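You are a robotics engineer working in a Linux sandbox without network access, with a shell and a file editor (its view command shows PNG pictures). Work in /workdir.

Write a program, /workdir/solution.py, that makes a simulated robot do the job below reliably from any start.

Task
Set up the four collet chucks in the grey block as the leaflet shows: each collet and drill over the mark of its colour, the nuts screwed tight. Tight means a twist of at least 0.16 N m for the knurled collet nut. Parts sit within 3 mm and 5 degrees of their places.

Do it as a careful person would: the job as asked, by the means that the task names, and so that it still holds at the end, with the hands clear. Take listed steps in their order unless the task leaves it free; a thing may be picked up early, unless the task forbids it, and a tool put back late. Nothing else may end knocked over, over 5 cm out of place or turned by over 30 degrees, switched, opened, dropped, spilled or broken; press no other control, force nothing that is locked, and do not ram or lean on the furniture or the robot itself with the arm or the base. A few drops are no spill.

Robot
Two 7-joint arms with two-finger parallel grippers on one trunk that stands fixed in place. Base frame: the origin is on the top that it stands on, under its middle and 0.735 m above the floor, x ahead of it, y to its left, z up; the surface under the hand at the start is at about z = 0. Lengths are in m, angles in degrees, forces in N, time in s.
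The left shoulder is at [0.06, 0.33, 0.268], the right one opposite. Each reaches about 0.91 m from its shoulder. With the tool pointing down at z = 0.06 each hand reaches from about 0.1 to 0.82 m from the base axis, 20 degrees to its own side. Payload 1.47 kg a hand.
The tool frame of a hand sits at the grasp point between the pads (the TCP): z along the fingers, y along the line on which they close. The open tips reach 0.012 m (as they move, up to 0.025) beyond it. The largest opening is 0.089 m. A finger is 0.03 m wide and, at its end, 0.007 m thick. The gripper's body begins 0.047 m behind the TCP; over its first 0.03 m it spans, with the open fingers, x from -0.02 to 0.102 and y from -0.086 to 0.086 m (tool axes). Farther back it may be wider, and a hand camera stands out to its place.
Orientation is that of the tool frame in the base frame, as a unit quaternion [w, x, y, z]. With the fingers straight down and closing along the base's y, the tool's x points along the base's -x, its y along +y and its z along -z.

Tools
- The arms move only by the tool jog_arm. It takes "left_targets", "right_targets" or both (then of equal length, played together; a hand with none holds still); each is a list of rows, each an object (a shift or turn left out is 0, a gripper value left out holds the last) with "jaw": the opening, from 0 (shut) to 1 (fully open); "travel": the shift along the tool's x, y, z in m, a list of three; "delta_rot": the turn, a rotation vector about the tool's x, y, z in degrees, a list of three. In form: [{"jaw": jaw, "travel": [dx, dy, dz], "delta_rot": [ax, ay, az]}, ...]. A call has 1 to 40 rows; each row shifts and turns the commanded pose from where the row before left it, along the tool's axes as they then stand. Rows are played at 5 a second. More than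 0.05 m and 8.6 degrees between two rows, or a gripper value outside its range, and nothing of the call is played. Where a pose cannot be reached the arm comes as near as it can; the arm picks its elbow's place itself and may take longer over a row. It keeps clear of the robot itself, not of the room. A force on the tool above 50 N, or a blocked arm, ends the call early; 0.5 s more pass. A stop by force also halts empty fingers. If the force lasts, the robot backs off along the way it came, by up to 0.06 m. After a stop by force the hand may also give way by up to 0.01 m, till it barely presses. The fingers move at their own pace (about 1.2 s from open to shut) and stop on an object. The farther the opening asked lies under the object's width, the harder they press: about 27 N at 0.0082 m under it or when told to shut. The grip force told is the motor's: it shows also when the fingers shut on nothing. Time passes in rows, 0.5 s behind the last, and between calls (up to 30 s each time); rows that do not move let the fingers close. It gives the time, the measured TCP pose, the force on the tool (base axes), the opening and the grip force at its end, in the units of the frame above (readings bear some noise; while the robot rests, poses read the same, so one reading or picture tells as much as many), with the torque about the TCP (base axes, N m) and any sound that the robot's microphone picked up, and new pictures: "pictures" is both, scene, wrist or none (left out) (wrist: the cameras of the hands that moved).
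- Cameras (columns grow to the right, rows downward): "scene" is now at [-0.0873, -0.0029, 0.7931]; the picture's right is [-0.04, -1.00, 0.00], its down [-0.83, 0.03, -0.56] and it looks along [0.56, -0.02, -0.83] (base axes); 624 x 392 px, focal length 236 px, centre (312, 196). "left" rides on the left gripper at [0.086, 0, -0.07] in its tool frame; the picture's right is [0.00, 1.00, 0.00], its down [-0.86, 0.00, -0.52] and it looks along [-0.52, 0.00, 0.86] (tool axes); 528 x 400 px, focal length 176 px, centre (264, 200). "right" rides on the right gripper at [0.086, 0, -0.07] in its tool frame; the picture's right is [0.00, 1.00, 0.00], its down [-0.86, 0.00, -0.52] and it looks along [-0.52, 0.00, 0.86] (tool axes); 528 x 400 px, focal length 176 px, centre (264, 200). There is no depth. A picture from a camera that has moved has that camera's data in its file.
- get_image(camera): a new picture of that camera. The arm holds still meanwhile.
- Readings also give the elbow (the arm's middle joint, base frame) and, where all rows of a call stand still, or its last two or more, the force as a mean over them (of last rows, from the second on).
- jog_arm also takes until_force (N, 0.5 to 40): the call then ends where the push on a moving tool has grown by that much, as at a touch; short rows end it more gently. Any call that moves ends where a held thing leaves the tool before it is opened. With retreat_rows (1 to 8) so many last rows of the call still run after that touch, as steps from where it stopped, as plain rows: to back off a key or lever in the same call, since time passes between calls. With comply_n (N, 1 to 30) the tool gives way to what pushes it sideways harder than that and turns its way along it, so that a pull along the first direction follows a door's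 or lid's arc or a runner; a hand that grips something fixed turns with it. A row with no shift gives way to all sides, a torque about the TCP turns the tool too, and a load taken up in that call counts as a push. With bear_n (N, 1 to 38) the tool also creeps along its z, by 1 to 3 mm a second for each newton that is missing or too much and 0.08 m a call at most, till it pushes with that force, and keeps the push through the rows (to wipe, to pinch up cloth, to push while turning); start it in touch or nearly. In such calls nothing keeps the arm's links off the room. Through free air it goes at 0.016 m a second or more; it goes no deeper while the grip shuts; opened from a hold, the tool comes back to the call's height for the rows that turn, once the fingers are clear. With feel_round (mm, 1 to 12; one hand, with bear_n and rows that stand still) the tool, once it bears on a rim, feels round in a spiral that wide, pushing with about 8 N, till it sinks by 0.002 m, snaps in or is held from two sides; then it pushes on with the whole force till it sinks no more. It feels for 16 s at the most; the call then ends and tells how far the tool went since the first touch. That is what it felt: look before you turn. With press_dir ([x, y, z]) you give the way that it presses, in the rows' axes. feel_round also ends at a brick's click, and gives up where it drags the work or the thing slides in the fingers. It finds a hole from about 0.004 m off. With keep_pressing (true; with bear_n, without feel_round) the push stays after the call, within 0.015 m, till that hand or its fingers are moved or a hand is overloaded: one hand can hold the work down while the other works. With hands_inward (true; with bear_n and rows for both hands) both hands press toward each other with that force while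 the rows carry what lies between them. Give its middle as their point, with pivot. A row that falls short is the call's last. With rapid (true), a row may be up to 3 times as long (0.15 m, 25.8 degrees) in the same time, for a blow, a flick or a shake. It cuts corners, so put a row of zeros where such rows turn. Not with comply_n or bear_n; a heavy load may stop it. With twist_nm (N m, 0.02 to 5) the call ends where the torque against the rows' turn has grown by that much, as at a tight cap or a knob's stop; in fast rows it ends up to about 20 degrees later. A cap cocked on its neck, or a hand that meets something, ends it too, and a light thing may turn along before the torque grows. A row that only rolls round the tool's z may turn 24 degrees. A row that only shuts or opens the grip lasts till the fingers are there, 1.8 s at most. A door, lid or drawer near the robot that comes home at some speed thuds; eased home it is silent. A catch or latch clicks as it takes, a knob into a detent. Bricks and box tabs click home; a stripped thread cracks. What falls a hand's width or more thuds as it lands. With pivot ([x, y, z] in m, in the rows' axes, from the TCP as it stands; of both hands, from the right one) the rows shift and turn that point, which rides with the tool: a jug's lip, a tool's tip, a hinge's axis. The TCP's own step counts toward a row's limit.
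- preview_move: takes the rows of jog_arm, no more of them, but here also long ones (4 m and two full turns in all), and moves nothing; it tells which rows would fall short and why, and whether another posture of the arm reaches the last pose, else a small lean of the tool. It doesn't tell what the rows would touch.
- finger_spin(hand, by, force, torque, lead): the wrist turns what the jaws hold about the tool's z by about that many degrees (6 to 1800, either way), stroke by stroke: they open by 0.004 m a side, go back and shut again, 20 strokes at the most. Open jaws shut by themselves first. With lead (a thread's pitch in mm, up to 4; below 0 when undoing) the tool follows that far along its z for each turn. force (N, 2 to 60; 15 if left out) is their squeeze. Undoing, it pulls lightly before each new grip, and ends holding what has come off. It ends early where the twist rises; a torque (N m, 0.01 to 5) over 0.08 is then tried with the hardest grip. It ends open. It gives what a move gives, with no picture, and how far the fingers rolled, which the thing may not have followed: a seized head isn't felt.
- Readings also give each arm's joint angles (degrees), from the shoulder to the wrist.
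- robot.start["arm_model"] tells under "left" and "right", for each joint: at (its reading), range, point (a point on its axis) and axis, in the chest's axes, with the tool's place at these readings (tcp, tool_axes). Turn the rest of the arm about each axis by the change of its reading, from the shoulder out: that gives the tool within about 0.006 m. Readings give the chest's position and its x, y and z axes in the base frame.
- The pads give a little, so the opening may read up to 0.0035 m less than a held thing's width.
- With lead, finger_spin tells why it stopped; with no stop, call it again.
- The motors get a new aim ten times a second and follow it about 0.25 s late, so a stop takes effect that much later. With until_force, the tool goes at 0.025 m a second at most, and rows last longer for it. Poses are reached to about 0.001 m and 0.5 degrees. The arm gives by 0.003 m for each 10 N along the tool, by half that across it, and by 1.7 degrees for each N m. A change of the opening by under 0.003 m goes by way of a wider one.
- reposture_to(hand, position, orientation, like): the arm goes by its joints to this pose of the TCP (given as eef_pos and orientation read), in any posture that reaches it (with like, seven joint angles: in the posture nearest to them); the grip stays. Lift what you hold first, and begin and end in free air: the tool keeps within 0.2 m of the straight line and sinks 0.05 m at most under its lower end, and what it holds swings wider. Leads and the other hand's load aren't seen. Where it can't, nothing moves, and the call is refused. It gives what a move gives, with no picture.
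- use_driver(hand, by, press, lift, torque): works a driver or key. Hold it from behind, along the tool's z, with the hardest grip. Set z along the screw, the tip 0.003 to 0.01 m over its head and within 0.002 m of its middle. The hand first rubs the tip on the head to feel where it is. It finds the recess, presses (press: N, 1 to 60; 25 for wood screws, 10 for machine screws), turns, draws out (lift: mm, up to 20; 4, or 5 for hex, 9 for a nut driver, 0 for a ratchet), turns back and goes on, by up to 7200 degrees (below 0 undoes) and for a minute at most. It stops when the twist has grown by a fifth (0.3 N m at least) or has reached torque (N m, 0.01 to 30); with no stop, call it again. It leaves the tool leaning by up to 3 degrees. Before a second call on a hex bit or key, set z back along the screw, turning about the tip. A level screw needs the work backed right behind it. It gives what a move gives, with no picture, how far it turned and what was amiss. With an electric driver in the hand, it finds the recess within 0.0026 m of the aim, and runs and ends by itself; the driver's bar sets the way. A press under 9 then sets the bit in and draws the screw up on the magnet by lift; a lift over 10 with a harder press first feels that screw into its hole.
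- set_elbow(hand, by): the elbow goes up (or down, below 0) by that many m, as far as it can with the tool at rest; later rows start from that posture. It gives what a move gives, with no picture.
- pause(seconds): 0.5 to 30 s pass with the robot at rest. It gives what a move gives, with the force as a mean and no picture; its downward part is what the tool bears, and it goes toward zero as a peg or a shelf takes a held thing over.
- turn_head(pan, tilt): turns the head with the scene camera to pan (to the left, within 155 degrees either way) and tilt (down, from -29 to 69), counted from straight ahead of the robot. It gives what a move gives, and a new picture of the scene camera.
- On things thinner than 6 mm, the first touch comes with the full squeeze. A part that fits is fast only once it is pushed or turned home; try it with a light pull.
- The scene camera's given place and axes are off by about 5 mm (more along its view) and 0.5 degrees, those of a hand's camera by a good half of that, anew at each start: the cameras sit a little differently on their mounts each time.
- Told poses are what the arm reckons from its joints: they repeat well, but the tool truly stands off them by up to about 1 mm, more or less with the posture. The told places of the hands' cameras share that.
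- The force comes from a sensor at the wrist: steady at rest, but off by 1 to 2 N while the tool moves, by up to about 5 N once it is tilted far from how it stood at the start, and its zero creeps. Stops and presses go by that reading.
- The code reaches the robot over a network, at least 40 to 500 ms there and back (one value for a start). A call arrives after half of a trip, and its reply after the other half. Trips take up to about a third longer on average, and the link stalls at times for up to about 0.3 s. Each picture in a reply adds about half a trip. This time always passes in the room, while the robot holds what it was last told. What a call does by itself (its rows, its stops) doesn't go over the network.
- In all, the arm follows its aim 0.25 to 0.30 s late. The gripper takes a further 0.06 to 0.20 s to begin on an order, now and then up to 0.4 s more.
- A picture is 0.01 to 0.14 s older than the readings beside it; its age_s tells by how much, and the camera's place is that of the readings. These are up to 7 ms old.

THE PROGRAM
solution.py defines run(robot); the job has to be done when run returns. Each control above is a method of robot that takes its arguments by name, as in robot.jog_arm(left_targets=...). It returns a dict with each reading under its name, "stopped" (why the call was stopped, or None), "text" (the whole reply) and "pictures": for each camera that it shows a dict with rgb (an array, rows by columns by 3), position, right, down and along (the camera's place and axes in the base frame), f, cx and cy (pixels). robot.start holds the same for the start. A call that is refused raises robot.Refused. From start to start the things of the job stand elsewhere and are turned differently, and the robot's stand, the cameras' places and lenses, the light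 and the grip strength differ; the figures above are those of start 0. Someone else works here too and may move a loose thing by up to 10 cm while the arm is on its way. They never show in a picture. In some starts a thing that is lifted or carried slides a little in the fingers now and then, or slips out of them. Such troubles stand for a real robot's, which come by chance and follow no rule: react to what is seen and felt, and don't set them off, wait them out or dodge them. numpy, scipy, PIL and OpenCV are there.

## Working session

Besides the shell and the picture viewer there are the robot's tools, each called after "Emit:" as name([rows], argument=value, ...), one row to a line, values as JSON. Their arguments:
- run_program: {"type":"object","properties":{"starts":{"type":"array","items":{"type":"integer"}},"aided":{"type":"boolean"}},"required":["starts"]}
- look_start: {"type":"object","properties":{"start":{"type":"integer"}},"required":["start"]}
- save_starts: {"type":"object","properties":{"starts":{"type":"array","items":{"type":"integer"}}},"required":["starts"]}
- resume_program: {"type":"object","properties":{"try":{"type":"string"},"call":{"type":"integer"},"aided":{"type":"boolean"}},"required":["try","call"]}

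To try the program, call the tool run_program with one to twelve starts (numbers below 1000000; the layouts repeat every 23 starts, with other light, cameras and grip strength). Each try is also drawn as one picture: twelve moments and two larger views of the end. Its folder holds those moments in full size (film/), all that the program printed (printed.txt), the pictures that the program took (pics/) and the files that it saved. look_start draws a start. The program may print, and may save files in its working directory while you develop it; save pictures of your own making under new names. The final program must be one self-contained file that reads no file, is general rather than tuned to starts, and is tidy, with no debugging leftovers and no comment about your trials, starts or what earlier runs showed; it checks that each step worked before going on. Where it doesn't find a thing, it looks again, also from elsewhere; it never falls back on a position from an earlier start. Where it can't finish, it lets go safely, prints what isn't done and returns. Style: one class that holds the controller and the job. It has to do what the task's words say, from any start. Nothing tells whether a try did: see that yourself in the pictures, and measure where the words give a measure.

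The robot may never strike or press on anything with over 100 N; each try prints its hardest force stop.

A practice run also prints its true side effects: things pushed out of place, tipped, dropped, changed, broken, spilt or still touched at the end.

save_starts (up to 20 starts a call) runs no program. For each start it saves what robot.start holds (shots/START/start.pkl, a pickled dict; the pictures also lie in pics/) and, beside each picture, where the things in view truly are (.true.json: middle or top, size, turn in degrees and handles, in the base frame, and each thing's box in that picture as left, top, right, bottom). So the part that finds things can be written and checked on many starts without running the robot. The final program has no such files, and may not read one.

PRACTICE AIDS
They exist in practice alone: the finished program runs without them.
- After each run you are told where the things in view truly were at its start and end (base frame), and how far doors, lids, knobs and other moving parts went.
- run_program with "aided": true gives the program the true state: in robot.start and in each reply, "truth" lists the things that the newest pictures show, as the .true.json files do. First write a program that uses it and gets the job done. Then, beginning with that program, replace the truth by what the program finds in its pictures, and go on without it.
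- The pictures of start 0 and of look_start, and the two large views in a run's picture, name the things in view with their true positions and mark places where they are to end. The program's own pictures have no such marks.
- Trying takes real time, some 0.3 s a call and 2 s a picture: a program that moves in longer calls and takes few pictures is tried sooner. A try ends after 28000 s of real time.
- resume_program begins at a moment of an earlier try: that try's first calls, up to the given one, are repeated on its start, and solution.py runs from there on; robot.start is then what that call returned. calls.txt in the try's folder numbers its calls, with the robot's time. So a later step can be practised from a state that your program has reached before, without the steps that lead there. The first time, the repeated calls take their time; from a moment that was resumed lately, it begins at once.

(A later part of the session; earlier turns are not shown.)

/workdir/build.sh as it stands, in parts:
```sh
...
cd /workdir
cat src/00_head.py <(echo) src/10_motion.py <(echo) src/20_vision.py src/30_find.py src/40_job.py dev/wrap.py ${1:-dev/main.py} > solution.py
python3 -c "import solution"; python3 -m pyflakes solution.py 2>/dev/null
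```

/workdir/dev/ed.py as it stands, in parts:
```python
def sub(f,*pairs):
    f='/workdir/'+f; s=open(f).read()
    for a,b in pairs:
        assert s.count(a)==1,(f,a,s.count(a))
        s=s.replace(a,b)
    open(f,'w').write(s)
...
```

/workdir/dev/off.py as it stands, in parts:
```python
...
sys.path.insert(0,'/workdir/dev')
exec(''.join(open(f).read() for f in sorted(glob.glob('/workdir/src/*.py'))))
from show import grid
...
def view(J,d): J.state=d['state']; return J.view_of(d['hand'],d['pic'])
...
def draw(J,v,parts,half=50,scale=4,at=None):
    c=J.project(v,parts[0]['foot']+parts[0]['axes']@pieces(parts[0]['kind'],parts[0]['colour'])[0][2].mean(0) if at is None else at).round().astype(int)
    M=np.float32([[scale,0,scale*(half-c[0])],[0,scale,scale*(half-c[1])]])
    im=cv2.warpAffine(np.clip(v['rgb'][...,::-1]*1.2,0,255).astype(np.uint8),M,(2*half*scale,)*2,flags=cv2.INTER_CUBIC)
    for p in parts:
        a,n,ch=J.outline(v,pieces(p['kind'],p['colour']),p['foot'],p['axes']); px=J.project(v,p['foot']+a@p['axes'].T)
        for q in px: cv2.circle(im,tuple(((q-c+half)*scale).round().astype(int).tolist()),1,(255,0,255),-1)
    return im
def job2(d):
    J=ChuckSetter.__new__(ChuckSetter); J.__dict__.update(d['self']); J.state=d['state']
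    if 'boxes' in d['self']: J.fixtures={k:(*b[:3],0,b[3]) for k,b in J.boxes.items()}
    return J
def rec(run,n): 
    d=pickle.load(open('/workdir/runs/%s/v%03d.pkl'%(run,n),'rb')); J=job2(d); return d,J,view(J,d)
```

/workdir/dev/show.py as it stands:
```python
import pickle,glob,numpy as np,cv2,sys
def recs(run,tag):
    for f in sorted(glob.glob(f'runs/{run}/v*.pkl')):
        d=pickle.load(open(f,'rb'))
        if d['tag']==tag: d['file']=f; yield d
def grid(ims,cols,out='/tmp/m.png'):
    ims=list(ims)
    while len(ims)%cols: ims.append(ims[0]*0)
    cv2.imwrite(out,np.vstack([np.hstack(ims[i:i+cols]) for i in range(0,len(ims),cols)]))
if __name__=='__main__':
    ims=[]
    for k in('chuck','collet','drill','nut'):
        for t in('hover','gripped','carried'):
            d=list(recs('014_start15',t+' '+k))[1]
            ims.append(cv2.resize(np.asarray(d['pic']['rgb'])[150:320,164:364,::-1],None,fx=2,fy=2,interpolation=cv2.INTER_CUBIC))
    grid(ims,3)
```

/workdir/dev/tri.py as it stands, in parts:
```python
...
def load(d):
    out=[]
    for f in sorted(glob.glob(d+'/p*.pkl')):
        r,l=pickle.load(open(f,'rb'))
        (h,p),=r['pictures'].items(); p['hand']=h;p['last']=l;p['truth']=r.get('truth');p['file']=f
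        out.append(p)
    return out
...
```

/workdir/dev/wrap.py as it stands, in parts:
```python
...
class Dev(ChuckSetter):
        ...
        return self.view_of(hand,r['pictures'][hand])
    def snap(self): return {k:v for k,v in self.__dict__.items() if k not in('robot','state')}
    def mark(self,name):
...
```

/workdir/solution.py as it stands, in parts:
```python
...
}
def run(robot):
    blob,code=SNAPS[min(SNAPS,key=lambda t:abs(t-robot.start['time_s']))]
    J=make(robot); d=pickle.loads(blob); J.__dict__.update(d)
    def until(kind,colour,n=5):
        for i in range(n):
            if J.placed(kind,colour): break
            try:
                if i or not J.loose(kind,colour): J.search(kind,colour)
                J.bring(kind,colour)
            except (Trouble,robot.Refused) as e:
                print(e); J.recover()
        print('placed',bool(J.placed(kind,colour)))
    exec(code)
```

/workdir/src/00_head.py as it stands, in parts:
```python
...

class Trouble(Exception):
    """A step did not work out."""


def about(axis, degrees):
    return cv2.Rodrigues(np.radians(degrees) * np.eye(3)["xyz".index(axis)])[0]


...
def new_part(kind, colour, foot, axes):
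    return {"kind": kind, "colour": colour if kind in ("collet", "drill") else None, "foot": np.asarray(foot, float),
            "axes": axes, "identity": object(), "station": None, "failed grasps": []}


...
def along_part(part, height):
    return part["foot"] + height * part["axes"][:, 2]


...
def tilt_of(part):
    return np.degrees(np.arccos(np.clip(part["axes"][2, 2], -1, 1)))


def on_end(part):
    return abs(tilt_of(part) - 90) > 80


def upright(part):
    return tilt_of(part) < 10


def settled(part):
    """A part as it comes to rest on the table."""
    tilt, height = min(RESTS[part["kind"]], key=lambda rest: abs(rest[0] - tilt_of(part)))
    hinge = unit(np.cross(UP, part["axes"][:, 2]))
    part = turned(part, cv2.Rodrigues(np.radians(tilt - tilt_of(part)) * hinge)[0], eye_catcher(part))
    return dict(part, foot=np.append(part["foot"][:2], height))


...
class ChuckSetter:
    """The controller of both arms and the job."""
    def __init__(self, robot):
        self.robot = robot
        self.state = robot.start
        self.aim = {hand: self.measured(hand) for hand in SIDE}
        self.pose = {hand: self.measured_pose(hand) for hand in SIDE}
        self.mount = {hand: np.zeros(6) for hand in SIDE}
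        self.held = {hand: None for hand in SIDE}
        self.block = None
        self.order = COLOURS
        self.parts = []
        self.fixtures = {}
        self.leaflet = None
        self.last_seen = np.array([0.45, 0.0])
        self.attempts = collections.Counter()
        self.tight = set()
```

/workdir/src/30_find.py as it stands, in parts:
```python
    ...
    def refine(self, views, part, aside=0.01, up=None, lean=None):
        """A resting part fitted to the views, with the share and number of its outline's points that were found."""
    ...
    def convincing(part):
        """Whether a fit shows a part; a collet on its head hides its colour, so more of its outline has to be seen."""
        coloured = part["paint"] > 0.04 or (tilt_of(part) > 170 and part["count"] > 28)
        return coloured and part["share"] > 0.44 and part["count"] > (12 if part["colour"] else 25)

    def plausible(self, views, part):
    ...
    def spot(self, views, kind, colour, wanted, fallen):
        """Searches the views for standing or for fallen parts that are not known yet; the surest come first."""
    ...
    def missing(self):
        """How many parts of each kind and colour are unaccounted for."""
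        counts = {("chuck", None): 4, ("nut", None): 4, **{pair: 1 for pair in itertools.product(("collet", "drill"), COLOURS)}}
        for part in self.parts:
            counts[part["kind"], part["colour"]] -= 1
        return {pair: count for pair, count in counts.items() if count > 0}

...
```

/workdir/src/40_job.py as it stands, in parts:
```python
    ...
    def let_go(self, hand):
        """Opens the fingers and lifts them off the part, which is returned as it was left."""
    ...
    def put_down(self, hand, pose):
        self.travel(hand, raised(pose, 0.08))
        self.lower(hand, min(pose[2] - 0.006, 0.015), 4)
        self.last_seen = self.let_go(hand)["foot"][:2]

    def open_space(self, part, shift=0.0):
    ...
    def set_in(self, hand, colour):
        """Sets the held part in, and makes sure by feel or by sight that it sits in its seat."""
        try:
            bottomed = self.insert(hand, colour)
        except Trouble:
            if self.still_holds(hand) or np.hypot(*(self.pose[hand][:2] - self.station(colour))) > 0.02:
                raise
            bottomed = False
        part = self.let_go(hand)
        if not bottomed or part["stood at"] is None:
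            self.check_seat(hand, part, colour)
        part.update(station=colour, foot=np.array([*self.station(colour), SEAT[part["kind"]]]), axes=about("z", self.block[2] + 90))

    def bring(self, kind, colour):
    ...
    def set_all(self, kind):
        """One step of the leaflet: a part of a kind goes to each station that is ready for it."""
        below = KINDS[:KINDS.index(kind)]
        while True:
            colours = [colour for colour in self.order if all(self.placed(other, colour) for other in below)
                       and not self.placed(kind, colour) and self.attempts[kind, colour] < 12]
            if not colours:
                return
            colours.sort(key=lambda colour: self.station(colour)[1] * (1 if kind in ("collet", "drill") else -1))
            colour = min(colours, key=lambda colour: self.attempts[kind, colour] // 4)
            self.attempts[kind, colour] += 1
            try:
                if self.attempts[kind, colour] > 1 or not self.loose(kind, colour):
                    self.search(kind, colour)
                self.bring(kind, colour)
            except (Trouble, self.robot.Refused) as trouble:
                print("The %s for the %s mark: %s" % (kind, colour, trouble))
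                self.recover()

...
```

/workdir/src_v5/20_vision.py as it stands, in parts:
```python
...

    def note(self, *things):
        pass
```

```bash
cd /workdir; for r in 025_start1 026_start11 027_start3; do echo "== $r"; grep -v -E "blobs|spot" runs/$r/log.txt | sed -e "s/\['set_all.*//" -e 's/<run_path>.Trouble: //' | cut -c1-190 | head -50; done
```

```text
== 025_start1
   0  234.3 == bring chuck red v041
   5  243.4 sight chuck None [-0.2, 0.2, -0.3] 0.87 120.0 1.0 err [0.3, 0.4, -1.0] tilt 90 yaw 84.0
   8  247.6 sight chuck None [-0.3, -0.2, 0.3] 0.86 131.0 1.0 err [0.1, 0.5, -0.8] tilt 90 yaw 84.0
  12  253.2 held chuck 5.76 -20.07 -0.48 0.79
  12  253.2 picked chuck right [341.0, -175.0, 61.0, 174.0, 0.0] slant -69.93 31.5 [28.4, -20.0, 0.4, 155.2, 0.0, 45.0, 34.6]
  15  266.5 == recovered v044
  25  276.4 sight nut None [-0.0, 0.1, 0.0] 0.94 97.0 1.0 err [-0.0, 0.7, -0.6] tilt 0 yaw -16.0
  25  276.4 sight nut None [-0.1, -0.1, 0.1] 0.8 80.0 1.0 err [0.1, 0.2, -0.7] tilt 0 yaw 13.0
  25  276.4 sight nut None [-0.1, 0.0, 0.0] 0.88 80.33 1.0 err [0.4, 0.5, -0.7] tilt 0 yaw 23.0
  25  276.4 sight chuck None [0.0, 0.1, -0.1] 0.87 147.67 1.0 err [0.0, 0.7, -0.6] tilt 0 yaw 127.0
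  25  276.4 stock 18.52 {} [('chuck', None, [409.0, -182.0, 20.0], [-1.0, 0.06, 0.0])]
  25  276.4 == bring chuck red v048
  30  302.1 sight chuck None [0.1, -0.5, 0.0] 0.86 168.0 1.0 err [0.1, 0.2, -0.5] tilt 0 yaw 127.0
  33  305.9 sight chuck None [-0.2, -0.0, -0.1] 0.88 227.0 1.0 err [-0.0, 0.2, -0.6] tilt 0 yaw 127.0
  35  309.6 picked chuck right [493.0, -280.0, 64.0, 210.0, 0.0] slant 0.11 31.5 [7.5, 1.5, -1.0, 132.8, 0.2, 45.7, -23.7]
  39  315.0 held chuck 0.17 0.01 0.26 0.89
  41  321.9 lowered chuck red [0.0, 0.0] 0.0 5.41 [-2.8, -1.8, 3.4]
== 026_start11
   0  286.6 == bring collet red v047
   5  297.2 sight nut None [0.9, 0.2, -0.0] 0.82 93.0 1.0 err [0.7, 0.1, -0.6] tilt 0 yaw -6.0
   8  300.7 sight nut None [0.0, -0.1, -0.0] 0.74 75.0 1.0 err [0.8, -0.1, -0.6] tilt 0 yaw -6.0
  10  304.4 picked nut left [512.0, 141.0, 9.0, 210.0, -27.0] slant -27.06 41.7 [14.8, 31.1, -1.3, 100.7, 20.1, 69.7, 33.0]
  10  304.4 put down [520.0, 220.0, 10.0, 167.0, -27.0]
  24  326.8 sight nut None [-0.2, 0.1, -0.1] 0.87 66.67 1.0 err [-0.2, -0.3, -0.6] tilt 0 yaw -4.0
  24  326.8 sight nut None [-0.5, -0.3, -0.1] 0.85 62.67 1.0 err [-0.0, -0.4, -0.7] tilt 0 yaw -50.0
  24  326.8 sight collet yellow [0.4, 0.3, 0.0] 0.91 48.0 0.7 err [0.5, 0.3, -0.5] tilt 0 yaw 99.0
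  24  326.8 sight collet green [-0.1, -0.0, 0.0] 0.93 51.33 0.75 err [-0.1, -0.2, -0.5] tilt 0 yaw 54.0
  24  326.8 sight collet blue [-0.2, -0.1, 0.0] 0.92 69.0 0.73 err [0.1, -0.4, -0.4] tilt 0 yaw 82.0
  24  326.8 sight collet red [4.2, 7.4, 0.0] 0.73 38.33 0.73 err [-0.3, 0.2, -0.6] tilt 82 yaw 74.0
  24  326.8 stock 0.89 {} [('collet', 'red', [489.0, 145.0, 9.0], [-0.91, 0.38, 0.16])]
  24  326.8 == bring collet red v053
  29  338.4 sight collet red [0.8, -1.4, 0.3] 0.66 73.0 0.19 err [0.5, -1.2, -0.3] tilt 82 yaw 74.0
  32  341.9 sight collet red [1.6, -0.7, 0.9] 0.71 97.0 0.11 err [2.3, -1.5, 0.6] tilt 82 yaw 74.0
  35  346.4 picked collet left [481.0, 147.0, 8.0, 156.0, -24.0] slant -105.04 24.0 [22.6, 30.1, 1.3, 101.4, -0.9, 72.6, 0.3]
  35  346.4 put down [520.0, 400.0, 7.0, 109.0, -24.0]
  49  371.2 sight nut None [-0.5, 0.2, -0.1] 0.88 68.0 1.0 err [-0.5, -0.2, -0.8] tilt 0 yaw -50.0
  49  371.2 sight collet yellow [-0.6, -0.0, 0.0] 0.92 45.67 0.73 err [-0.1, 0.3, -0.4] tilt 0 yaw 99.0
  49  371.2 sight collet green [-0.5, -0.1, 0.0] 0.95 54.0 0.77 err [-0.5, -0.3, -0.5] tilt 0 yaw 54.0
  49  371.2 sight collet blue [-0.3, 0.1, -0.1] 0.84 74.33 0.76 err [-0.2, -0.3, -0.5] tilt 0 yaw 82.0
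  49  371.2 sight collet red [0.0, 4.3, -0.1] 0.63 32.67 0.71 err [0.8, 0.5, -0.1] tilt 82 yaw 27.0
  49  371.2 stock 0.67 {} [('collet', 'red', [524.0, 393.0, 9.0], [-0.35, 0.93, 0.15])]
  49  371.2 == bring collet red v059
  54  381.2 sight collet red [-0.8, -2.1, 0.1] 0.83 85.0 0.35 err [0.6, -1.3, -0.1] tilt 82 yaw 27.0
  57  384.6 sight collet red [-0.0, 0.0, -0.0] 0.72 99.0 0.18 err [0.6, -1.3, -0.2] tilt 82 yaw 27.0
  59  387.9 picked collet left [516.0, 412.0, 7.0, 109.0, 0.0] slant -82.17 25.2 [-7.9, 12.9, -2.2, 129.3, 0.7, 38.0, -81.8]
  59  387.9 put down [520.0, 400.0, 7.0, 269.0, -1.0]
  73  415.5 sight nut None [0.4, -0.1, -0.0] 0.85 66.0 1.0 err [-0.1, -0.2, -0.8] tilt 0 yaw -50.0
  73  415.5 sight collet yellow [0.3, 0.0, 0.0] 0.92 45.67 0.73 err [0.2, 0.3, -0.4] tilt 0 yaw 99.0
  73  415.5 sight collet green [0.3, 0.0, 0.0] 0.92 52.0 0.75 err [-0.2, -0.3, -0.5] tilt 0 yaw 54.0
  73  415.5 sight collet blue [0.4, -0.1, -0.0] 0.84 73.67 0.76 err [0.1, -0.4, -0.5] tilt 0 yaw 82.0
  73  415.5 sight collet red [1.0, -2.1, 0.4] 0.78 46.0 0.7 err [0.8, -1.6, 0.0] tilt 82 yaw -173.0
  73  415.5 stock 0.68 {} [('collet', 'red', [521.0, 419.0, 9.0], [-0.04, -0.99, 0.15])]
  73  415.5 == bring collet red v065
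  79  428.0 sight collet red [-0.8, -0.5, 0.3] 0.7 50.0 0.69 err [0.2, -2.1, 0.2] tilt 82 yaw -173.0
  82  431.6 sight collet red [-0.8, -0.4, 0.8] 0.59 55.0 0.76 err [-0.4, -2.6, 0.8] tilt 82 yaw -173.0
  85  435.9 picked collet left [520.0, 398.0, 12.0, 269.0, 45.0] slant -37.76 25.2 [3.5, 21.6, 8.4, 123.5, -56.2, 61.5, 140.4]
  88  444.0 held collet -2.78 1.86 -0.0 0.68
  90  448.4 lowered collet red [0.0, 0.0] 0.0 75.17 [1.6, 0.2, 0.7]
  93  450.8 in_seat collet red [0.0, -0.1, -0.6] 0.93 55.0 0.8 err [0.6, -0.7, -0.9] tilt 0 yaw 176.0
== 027_start3
   0  469.6 == bring collet yellow v074
   5  479.8 sight collet yellow [1.3, 0.1, -0.0] 0.52 61.0 0.1 err [3.0, -0.7, -0.6] tilt 180 yaw -59.0
   8  483.4 sight collet yellow [-1.4, -0.4, -0.1] 0.61 87.0 0.25 err [1.6, -1.1, -0.6] tilt 180 yaw -59.0
  11  487.4 picked collet left [450.0, 249.0, 16.0, 120.0, -18.0] slant 161.93 23.8 [20.1, 10.7, -2.0, 129.3, -14.1, 54.6, -32.3]
  11  487.4 put down [544.0, 250.0, 15.0, 91.0, 58.0]
  25  514.2 sight nut None [-0.6, -0.3, -0.1] 0.66 46.0 1.0 err [0.5, -0.1, -0.8] tilt 0 yaw 5.0
  25  514.2 sight nut None [-0.0, 0.3, -0.1] 0.81 76.33 1.0 err [0.6, -0.2, -0.8] tilt 0 yaw -39.0
  25  514.2 sight collet green [-0.4, 0.7, 0.0] 0.8 43.67 0.77 err [0.1, 0.1, -0.5] tilt 0 yaw 92.0
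  25  514.2 sight collet blue [-0.8, 1.1, 0.0] 0.78 40.67 0.77 err [0.4, -0.1, -0.4] tilt 0 yaw 64.0
  25  514.2 sight drill green [0.4, -0.5, -0.0] 0.76 32.67 0.59 err [1.3, -0.0, -0.1] tilt 0 yaw 97.0
  25  514.2 sight collet yellow [6.3, 5.3, -1.0] 0.56 38.67 0.76 err [1.6, 1.2, 2.7] tilt 82 yaw 18.0
  25  514.2 stock 0.51 {} [('collet', 'yellow', [551.0, 273.0, 19.0], [0.06, -0.97, -0.23])]
  25  514.2 == bring collet yellow v080
  30  524.6 sight collet yellow [0.2, 1.0, 0.0] 0.4 38.0 0.8 err [1.8, 2.1, 2.9] tilt 82 yaw 18.0
  30  524.6 TROUBLE it is no longer where it was seen ['until', 'bring', 'bring', 'pick', 'pick', 'come_round']
  31  527.2 == recovered v081
  41  537.6 sight nut None [-0.2, 0.1, -0.1] 0.59 41.33 1.0 err [0.4, -0.0, -0.9] tilt 0 yaw 5.0
  41  537.6 sight nut None [-0.0, 0.1, -0.1] 0.82 76.67 1.0 err [0.6, -0.1, -0.9] tilt 0 yaw -39.0
  41  537.6 sight collet green [-0.1, 0.3, -0.0] 0.85 46.0 0.75 err [0.1, 0.3, -0.5] tilt 0 yaw 92.0
  41  537.6 sight collet blue [-0.1, 0.2, 0.0] 0.78 40.33 0.75 err [0.3, 0.2, -0.4] tilt 0 yaw 64.0
  41  537.6 sight drill green [-0.2, 0.2, -0.0] 0.8 34.33 0.51 err [1.2, 0.1, -0.1] tilt 0 yaw 97.0
  41  537.6 stock 3.75 {} [('collet', 'yellow', [551.0, 273.0, 14.0], [0.05, -1.0, -0.07])]
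  41  537.6 == bring collet yellow v085
  47  552.8 sight collet yellow [-1.1, -1.2, 0.1] 0.52 42.0 0.83 err [1.1, -0.2, 0.9] tilt 82 yaw 18.0
  50  556.3 sight collet yellow [-0.2, -0.1, 0.0] 0.44 44.0 0.84 err [1.3, -0.2, 0.8] tilt 82 yaw 18.0
  50  556.3 TROUBLE it is no longer where it was seen ['until', 'bring', 'bring', 'pick', 'pick', 'come_round']
  51  559.2 == recovered v087
  61  571.0 sight nut None [-0.5, -0.0, -0.1] 0.61 43.0 1.0 err [-0.1, -0.0, -1.0] tilt 0 yaw 5.0
  61  571.0 sight nut None [-0.5, -0.1, -0.1] 0.77 73.33 1.0 err [0.1, -0.2, -1.0] tilt 0 yaw -39.0
  61  571.0 sight collet green [-0.3, -0.3, 0.0] 0.82 44.33 0.71 err [-0.2, 0.0, -0.5] tilt 0 yaw 92.0
  61  571.0 sight collet blue [-0.4, -0.1, 0.0] 0.78 41.0 0.74 err [-0.1, 0.1, -0.4] tilt 0 yaw 64.0
  61  571.0 sight drill green [-0.0, -0.2, -0.0] 0.78 33.67 0.53 err [1.1, -0.1, -0.1] tilt 0 yaw 97.0
  61  571.0 stock 3.97 {} [('collet', 'yellow', [550.0, 273.0, 14.0], [0.06, -0.99, -0.08])]
  61  571.0 == bring collet yellow v091
  67  586.2 sight collet yellow [-0.7, -1.0, 0.0] 0.65 52.0 0.84 err [0.9, -0.2, 0.5] tilt 82 yaw 18.0
  70  589.8 sight collet yellow [0.2, 0.2, 0.2] 0.45 45.0 0.87 err [1.3, 0.0, 0.6] tilt 82 yaw 18.0
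  73  593.8 picked collet left [552.0, 253.0, 14.0, 275.0, 57.0] slant -38.29 26.1 [31.0, 44.0, -0.6, 91.3, -43.1, 87.1, 144.7]
  76  600.6 wider [-2.65, 0.38, 1.04, 0.0, 0.0, -0.08] 0.56
  76  600.6 held collet -2.65 -0.01 -0.0 0.53
  79  604.6 wider [0.07, -0.65, 0.98, 0.0, -0.0, 0.05] 0.52
  79  604.6 held collet 0.13 -0.9 0.0 0.54
  79  604.6 lowered collet yellow [0.0, 0.0] 0.0 85.31 [0.4, 0.4, -0.5]
  83  608.9 held collet 2.42 -17.34 0.0 0.79
  83  608.9 lowered collet yellow [0.0, 0.0] 0.0 88.95 [0.6, 0.3, -0.9]
  86  615.4 lowered collet yellow [2.2, 0.0] 0.0 72.17 [-0.3, 0.4, 0.8]
  89  617.7 in_seat collet yellow [-0.0, 0.1, -0.9] 0.95 62.0 0.79 err [0.4, -1.1, -1.2] tilt 0 yaw -15.0
```

```bash
cd /workdir && cat > /tmp/a.py <<'E'
exec(open('dev/off.py').read())
ims=[]
for n in (82,83,84,85,86,87,92,93):
    d,J,v=rec('027_start3',n)
    t=[t for t in d['truth'] if t['name']=='eight millimetre collet'][0]
    ax=about('z',8)@about('x',81); c=np.array(t['centre'])
    p=new_part('collet','yellow',c-0.0175*ax[:,2],ax); p['foot'][2]=0.0092
    J.parts=[q for q in J.parts if not(q['kind']=='collet' and q['colour']=='yellow')]
    q=J.refine([v],p); print(n,t['centre'],q['foot']*1000,q['axes'][:,2],q['share'],q['count'])
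    ims.append(draw(J,v,[q],half=40,scale=4))
grid(ims,4)
E
python3 /tmp/a.py
```

```text
82 [0.55, 0.255, 0.012] [550.08 271.64   9.18] [ 0.07 -0.99  0.15] 0.42857142857142855 24.0
83 [0.55, 0.255, 0.012] [545.59 271.29   9.05] [ 0.24 -0.96  0.15] 0.43243243243243246 32.0
84 [0.55, 0.255, 0.012] [544.8  270.71   9.14] [ 0.27 -0.95  0.16] 0.4807692307692308 25.0
85 [0.55, 0.255, 0.012] [544.77 270.64   9.04] [ 0.28 -0.95  0.16] 0.4307692307692308 28.0
86 [0.55, 0.255, 0.012] [549.6  269.71   9.44] [ 0.09 -0.99  0.15] 0.5681818181818182 50.0
87 [0.55, 0.255, 0.012] [549.75 271.16   8.72] [ 0.09 -0.98  0.16] 0.3247863247863248 38.0
92 [0.55, 0.255, 0.012] [549.59 269.45   9.46] [ 0.08 -0.99  0.15] 0.5909090909090909 52.0
93 [0.55, 0.255, 0.012] [549.58 271.08   8.4 ] [ 0.09 -0.98  0.17] 0.31896551724137934 37.0
```

View /tmp/m.png

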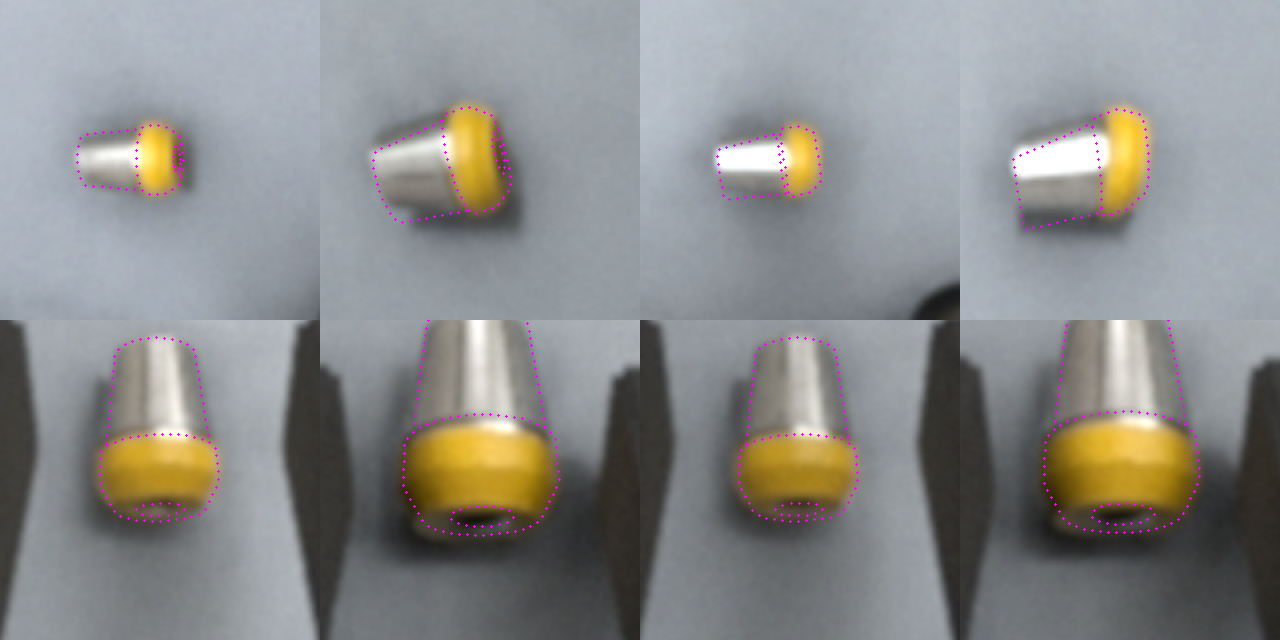

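```bash
cd /workdir && cat > /tmp/e.py <<'E'
exec(open('dev/ed.py').read())
sub('src/30_find.py',
('''        return coloured and part["share"] > 0.44 and part["count"] > (12 if part["colour"] else 25)
''','''        vivid = part["kind"] == "collet" and not on_end(part) and part["paint"] > 0.6
        return coloured and part["share"] > (0.29 if vivid else 0.44) and part["count"] > (12 if part["colour"] else 25)
'''))
sub('src/40_job.py',
('''        self.last_seen = self.let_go(hand)["foot"][:2]
''','''        part = self.let_go(hand)
        if not upright(part):
            part.update(settled(part))
        self.last_seen = part["foot"][:2]
'''))
E
python3 /tmp/e.py; python3 dev/snaps.py "024_start1:147:J.drag([p for p in J.parts if not upright(p)][0]); J.search('chuck','red')" "024_start11:185:p=[p for p in J.parts if not upright(p)][0]; J.bring('collet','red'); J.search('collet','red'); J.drag(p); J.search('collet','red')" > /tmp/main.py; ./build.sh /tmp/main.py
```

```text
(no output)
```

Emit:
resume_program(try="024_start1", call=147, aided=true)

```text
start 1: the program ran to its end; ended at 265 s after 18 calls; force stops 0; side effects: none; picture: runs/028_start1/film.png
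truly, at the start (base frame, m): collet chuck middle [0.493, -0.28, 0.048], turned 127.0 degrees; six millimetre collet middle [0.56, 0.243, 0.018], turned 80.0 degrees; six millimetre drill middle [0.341, 0.365, 0.05], turned 106.0 degrees; collet chuck middle [0.539, -0.21, 0.048], turned 77.0 degrees; eight millimetre collet middle [0.469, 0.41, 0.018], turned 91.0 degrees; eight millimetre drill middle [0.32, 0.438, 0.053], turned 106.0 degrees; collet chuck middle [0.426, -0.236, 0.048], turned 157.0 degrees; ten millimetre collet middle [0.546, 0.303, 0.018], turned 107.0 degrees; ten millimetre drill middle [0.351, 0.329, 0.056], turned 106.0 degrees; collet chuck middle [0.472, -0.166, 0.048], turned 22.0 degrees; twelve millimetre collet middle [0.37, 0.207, 0.018], turned 71.0 degrees; twelve millimetre drill middle [0.33, 0.402, 0.059], turned 106.0 degrees; knurled collet nut middle [0.484, -0.076, 0.012], turned 13.0 degrees; knurled collet nut middle [0.467, 0.012, 0.012], turned 23.0 degrees; knurled collet nut middle [0.549, 0.048, 0.012], turned -16.0 degrees; knurled collet nut middle [0.532, 0.121, 0.012], turned 34.0 degrees
truly, at the end (base frame, m): collet chuck middle [0.493, -0.28, 0.048], turned 127.0 degrees; six millimetre collet middle [0.56, 0.243, 0.018], turned 80.0 degrees; six millimetre drill middle [0.341, 0.365, 0.05], turned 106.0 degrees; collet chuck middle [0.41, 0.078, 0.049], turned 90.0 degrees; eight millimetre collet middle [0.469, 0.41, 0.018], turned 91.0 degrees; eight millimetre drill middle [0.32, 0.438, 0.053], turned 106.0 degrees; collet chuck middle [0.371, -0.18, 0.02], turned 84.0 degrees; ten millimetre collet middle [0.546, 0.303, 0.018], turned 107.0 degrees; ten millimetre drill middle [0.351, 0.329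, 0.056], turned 106.0 degrees; collet chuck middle [0.41, 0.153, 0.049], turned 91.0 degrees; twelve millimetre collet middle [0.37, 0.207, 0.018], turned 71.0 degrees; twelve millimetre drill middle [0.33, 0.402, 0.059], turned 106.0 degrees; knurled collet nut middle [0.484, -0.076, 0.012], turned 13.0 degrees; knurled collet nut middle [0.467, 0.012, 0.012], turned 23.0 degrees; knurled collet nut middle [0.549, 0.048, 0.012], turned -16.0 degrees; knurled collet nut middle [0.532, 0.121, 0.012], turned 34.0 degrees
```

Emit:
resume_program(try="024_start11", call=185, aided=true)

```text
start 11: the program ran to its end; ended at 355 s after 41 calls; force stops 0; side effects: none; picture: runs/029_start11/film.png
truly, at the start (base frame, m): collet chuck middle [0.512, -0.258, 0.048], turned 172.0 degrees; six millimetre collet middle [0.529, 0.234, 0.018], turned 93.0 degrees; six millimetre drill middle [0.375, 0.298, 0.05], turned 97.0 degrees; collet chuck middle [0.495, -0.176, 0.048], turned 122.0 degrees; eight millimetre collet middle [0.443, 0.396, 0.018], turned 99.0 degrees; eight millimetre drill middle [0.366, 0.373, 0.053], turned 97.0 degrees; collet chuck middle [0.434, -0.274, 0.048], turned -158.0 degrees; ten millimetre collet middle [0.538, 0.314, 0.018], turned 54.0 degrees; ten millimetre drill middle [0.38, 0.26, 0.056], turned 97.0 degrees; collet chuck middle [0.417, -0.192, 0.048], turned 67.0 degrees; twelve millimetre collet middle [0.577, 0.165, 0.018], turned 82.0 degrees; twelve millimetre drill middle [0.371, 0.335, 0.059], turned 97.0 degrees; knurled collet nut middle [0.48, -0.09, 0.012], turned -16.0 degrees; knurled collet nut middle [0.487, -0.014, 0.012], turned -23.0 degrees; knurled collet nut middle [0.502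, 0.078, 0.012], turned -4.0 degrees; knurled collet nut middle [0.511, 0.141, 0.012], turned -6.0 degrees
truly, at the end (base frame, m): collet chuck middle [0.41, 0.002, 0.049], turned 90.0 degrees; six millimetre collet middle [0.483, 0.15, 0.012], turned 76.0 degrees; six millimetre drill middle [0.375, 0.298, 0.05], turned 97.0 degrees; collet chuck middle [0.41, 0.153, 0.049], turned 90.0 degrees; eight millimetre collet middle [0.443, 0.396, 0.018], turned 99.0 degrees; eight millimetre drill middle [0.366, 0.373, 0.053], turned 97.0 degrees; collet chuck middle [0.41, -0.072, 0.049], turned -89.0 degrees; ten millimetre collet middle [0.538, 0.314, 0.018], turned 54.0 degrees; ten millimetre drill middle [0.38, 0.26, 0.056], turned 97.0 degrees; collet chuck middle [0.41, 0.078, 0.049], turned 90.0 degrees; twelve millimetre collet middle [0.577, 0.165, 0.018], turned 82.0 degrees; twelve millimetre drill middle [0.371, 0.335, 0.059], turned 97.0 degrees; knurled collet nut middle [0.48, -0.09, 0.012], turned -16.0 degrees; knurled collet nut middle [0.487, -0.014, 0.012], turned -23.0 degrees; knurled collet nut middle [0.502, 0.078, 0.012], turned -4.0 degrees; knurled collet nut middle [0.518, 0.221, 0.012], turned -50.0 degrees
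```

```bash
cd /workdir; for r in 028_start1 029_start11; do echo "== $r"; grep -E "drag|stock|>" runs/$r/log.txt | cut -c1-190 | head -50; done
```

```text
== 028_start1
   6  248.4 drag [377.26, -175.32, 37.72, 195000.0, 0.0] 43.72 [-1.1, -0.4, 4.0]
   7  252.4 drag [330.9, -187.74, 37.72, 195000.0, 0.0] 43.72 [-0.1, -0.1, -0.6]
   8  254.0 dragged True chuck [368.0, -178.0, 19.0] [[460.0, 400.0, 230.0, 180.0, 0.0], [331.0, -188.0, 78.0, 195.0, 0.0]]
  18  264.9 stock 19.27 {} [('chuck', None, [414.0, -185.0, 19.0], [-0.99, 0.11, -0.0])]
== 029_start11
  24  326.6 stock 0.55 {} [('collet', 'red', [489.0, 145.0, 9.0], [-0.92, 0.37, 0.16])]
  30  342.0 drag [471.82, 155.45, 23.41, 180000.0, 0.0] 26.58 [-2.1, 0.6, 6.3]
  31  343.2 drag [479.82, 155.45, 23.41, 180000.0, 0.0] 26.58 [-0.2, -0.4, 3.3]
  32  344.7 dragged True collet [462.0, 155.0, 13.0] [[480.0, 155.0, 63.0, 180.0, 0.0], [460.0, -320.0, 230.0, 180.0, 0.0]]
  41  355.2 stock 3.29 {} [('collet', 'red', [499.0, 144.0, 9.0], [-0.92, 0.36, 0.16])]
```

```bash
cd /workdir && cat > /tmp/a.py <<'E'
exec(open('dev/off.py').read())
import sys
for run in sys.argv[1:]:
    L=[d for f in sorted(glob.glob(f'runs/{run}/v???.pkl'))[:200] for d in [pickle.load(open(f,'rb'))]]
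    groups=[];cur=[]
    for d in L:
        if d['tag']=='look_down' and d['call']>70: cur.append(d)
        else:
            if cur: groups.append(cur[:4])
            cur=[]
    if cur: groups.append(cur[:4])
    for g in groups[:1]+groups[-2:]:
        views=[view(job2(d),d) for d in g]; J=job2(g[-1])
        J.parts=[p for p in J.parts if p['kind']!='nut' or p['station']]
        T={tuple(t['centre']):t for d in g for t in d['truth'] if t['name'].endswith('nut') and 0<t['centre'][2]<.05}
        t0=time.time(); F=J.spot(views,'nut',None,J.missing().get(('nut',None),1),True)
        o=[]
        for p in F:
            c=along_part(p,.0115); t=min(T.values(),key=lambda t:np.linalg.norm(t['centre']-c),default=dict(centre=np.zeros(3),tilt=-1))
            o.append((round(p['share'],2),round(tilt_of(p)),t['tilt'],round(np.linalg.norm(t['centre']-c)*1000)))
        print(run,g[0]['call'],o,round(time.time()-t0),flush=True)
E
(python3 /tmp/a.py 024_start1 024_start2 024_start3 024_start5 > /tmp/o1 2>&1 & python3 /tmp/a.py 024_start14 024_start7 024_start10 024_start11 > /tmp/o2 2>&1; wait); cat /tmp/o1 /tmp/o2 | sed 's/np.float64//g'
```

```text
024_start1 100 [((0.98), 0, 0, 1), ((0.9), 0, 0, 1), ((0.79), 0, 0, 1)] 17
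024_start1 692 [((0.82), 0, 0, 1), ((0.76), 0, 0, 1)] 18
024_start1 837 [((0.83), 180, 180, 1)] 12
024_start2 99 [((0.95), 0, 0, 1), ((0.86), 0, 0, 1), ((0.85), 0, 0, 1), ((0.79), 0, 0, 1)] 19
024_start2 719 [((0.88), 0, -1, 575), ((0.85), 0, -1, 568)] 18
024_start2 788 [((0.77), 0, -1, 523), ((0.74), 0, -1, 527)] 12
024_start3 83 [((0.84), 0, 0, 1), ((0.84), 0, 0, 1), ((0.84), 0, 0, 1), ((0.82), 0, 0, 1)] 20
024_start3 597 [((0.87), 0, 0, 2), ((0.8), 0, 0, 1), ((0.54), 0, 0, 1)] 18
024_start3 663 [((0.84), 0, 0, 2)] 11
024_start5 83 [((0.94), 0, 0, 1), ((0.89), 0, 0, 0), ((0.76), 0, 0, 1), ((0.75), 0, 0, 1)] 16
024_start5 774 [((0.89), 180, 180, 1), ((0.86), 0, 0, 1)] 12
024_start5 865 [((0.87), 0, -1, 566), ((0.76), 180, -1, 519)] 13
024_start14 84 [((0.84), 0, 0, 1), ((0.82), 0, 0, 1), ((0.79), 0, 0, 1), ((0.69), 0, 0, 1)] 22
024_start14 655 [((0.8), 2, 0, 2), ((0.78), 0, 0, 1)] 16
024_start14 810 [((0.86), 90, 91, 1)] 13
024_start7 86 [((0.88), 0, 0, 1), ((0.88), 0, 0, 1), ((0.85), 0, 0, 1), ((0.82), 0, 0, 2)] 21
024_start7 708 [((0.86), 0, 0, 1), ((0.86), 0, 0, 1), ((0.68), 0, 0, 1)] 16
024_start7 759 [((0.87), 0, 0, 1)] 10
024_start10 117 [((0.87), 0, 0, 1)] 12
024_start10 501 [((0.97), 0, 0, 1), ((0.91), 1, 0, 3), ((0.86), 0, 0, 1), ((0.76), 0, 0, 1)] 19
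024_start10 883 [((0.86), 0, 0, 1)] 11
024_start11 84 [((0.94), 0, 0, 1), ((0.9), 0, 0, 1), ((0.88), 0, 0, 1), ((0.77), 0, 0, 1)] 16
024_start11 714 [((0.88), 0, 0, 1), ((0.87), 0, 0, 1)] 10
024_start11 733 [((0.88), 0, 0, 1), ((0.86), 0, 0, 1)] 9
```

```bash
cd /workdir && ls runs/024_start2 | grep -v pkl; awk '$1>=690' runs/024_start2/log.txt | grep -E "DROP|TROUBLE|put down|picked|lowered|in_seat" | sed -e "s/\['set_all.*//" -e 's/<run_path>.Trouble: //' | cut -c1-170 | head -50
```

```text
calls.txt
film
film.png
log.txt
pics
printed.txt
solution.py
 691 1232.8 picked drill left [341.0, 217.0, 2.0, 293.0, 3.0] slant -86.48 10.0 [18.8, -12.2, 4.7, 160.3, -2.3, 33.9, 138.2]
 691 1232.8 put down [420.0, 309.0, 3.0, 97.0, 4.0]
 707 1262.9 picked drill left [291.0, 378.0, 59.0, 160.0, -15.0] slant -14.91 11.9 [-5.0, -25.8, -0.5, 158.4, -7.5, 61.1, -21.2]
 712 1274.2 lowered drill blue [0.0, 0.0] 0.0 69.57 [-0.8, 0.7, 0.3]
 737 1312.4 picked drill left [418.0, 309.0, 13.0, 97.0, 54.0] slant -36.37 9.7 [3.7, 16.0, -31.1, 139.6, 61.3, 72.5, -156.6]
 743 1327.5 lowered drill green [0.0, 0.0] 0.0 70.51 [-0.9, 0.9, 0.8]
 746 1329.8 in_seat drill green [-0.0, 0.1, -0.7] 0.79 79.0 0.81 err [103.3, -226.2, 64.3] tilt 0 yaw 101.0
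 757 1347.9 picked nut left [537.0, 184.0, 9.0, 170.0, -27.0] slant -26.97 40.8 [15.2, 39.8, 0.6, 85.4, 2.3, 81.6, 5.0]
 763 1354.9 DROP nut None [409.35, 152.91, 205.08] []
 766 1360.3 in_seat nut None [-0.0, 0.0, -0.2] 0.55 47.0 1.0 err [-127.4, -31.2, 85.8] tilt 0 yaw -28.0
 776 1376.1 picked nut left [570.0, 68.0, 9.0, 260.0, -27.0] slant -27.01 40.8 [15.7, 29.2, 3.0, 107.7, 36.7, 45.1, 71.5]
 780 1380.7 DROP nut None [505.28, 71.81, 199.27] []
 780 1380.7 TROUBLE stopped: the held thing left the tool; the commanded pose is now the measured one 
 903 1659.9 picked nut left [526.0, -8.0, 9.0, 250.0, -27.0] slant -27.06 42.1 [24.2, 30.1, 3.1, 106.2, 36.0, 46.4, 71.0]
 907 1673.5 lowered nut green [0.0, 0.0] 0.0 86.09 [-0.2, 0.5, 0.6]
 922 1698.7 picked nut right [518.0, -71.0, 9.0, 190.0, -27.0] slant -26.91 41.6 [24.4, 44.8, 2.2, 77.1, 5.8, 84.2, 14.4]
 926 1710.3 lowered nut red [0.0, 0.0] 0.0 86.35 [-1.6, 0.1, 0.6]
 941 1734.3 picked collet left [491.0, 428.0, 16.0, 165.0, -3.0] slant 176.63 24.0 [-9.3, 10.0, -3.0, 130.8, -1.0, 42.1, -26.3]
 941 1734.3 TROUBLE there is no free spot to put it on 
1013 1940.2 TROUBLE it was not found 
1086 2144.2 TROUBLE it was not found 
```

```bash
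cd /workdir && cat > /tmp/e.py <<'E'
exec(open('dev/ed.py').read())
import glob,re
sub('src/00_head.py',('''class Trouble(Exception):
    """A step did not work out."""


''',''),
('''        self.state = robot.start
''','''        self.mishaps = (RuntimeError, ValueError, robot.Refused)
        self.state = robot.start
'''))
for f in glob.glob('src/*.py'):
    s=open(f).read().replace('(Trouble, self.robot.Refused) as trouble','self.mishaps as mishap').replace('Trouble','RuntimeError').replace('trouble)','mishap)')
    open(f,'w').write(s)
sub('dev/wrap.py',("not in('robot','state')","not in('robot','state','mishaps')"))
sub('dev/snaps.py',("(Trouble,robot.Refused)","J.mishaps"))
E
python3 /tmp/e.py; cat > final.sh <<'E'
#!/bin/bash
cd /workdir
cat src/00_head.py <(echo) src/10_motion.py <(echo) src/20_vision.py src/30_find.py src/40_job.py > /tmp/full.py
python3 - <<'P'
import re
s=open('/tmp/full.py').read()
s=s.replace('    def note(self, *things):\n        pass\n\n','')
s=re.sub(r'^ *self\.note\(.*\n','',s,flags=re.M)
s=s.rstrip('\n')+'\n\n\ndef run(robot):\n    ChuckSetter(robot).run()\n'
open('/workdir/solution.py','w').write(s)
P
python3 -c "import solution"; grep -n "note" solution.py; wc -l solution.py
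E
chmod +x final.sh; ./final.sh; awk 'length>120' solution.py | wc -l;  awk 'length>130' solution.py | wc -l; python3 -m pyflakes --version; python3 -m black --version; python3 -m pycodestyle --version; grep -n "rouble" solution.py
```

```text
1565 solution.py
63
17
python3.13: No module named pyflakes
python3.13: No module named black
python3.13: No module named pycodestyle
```

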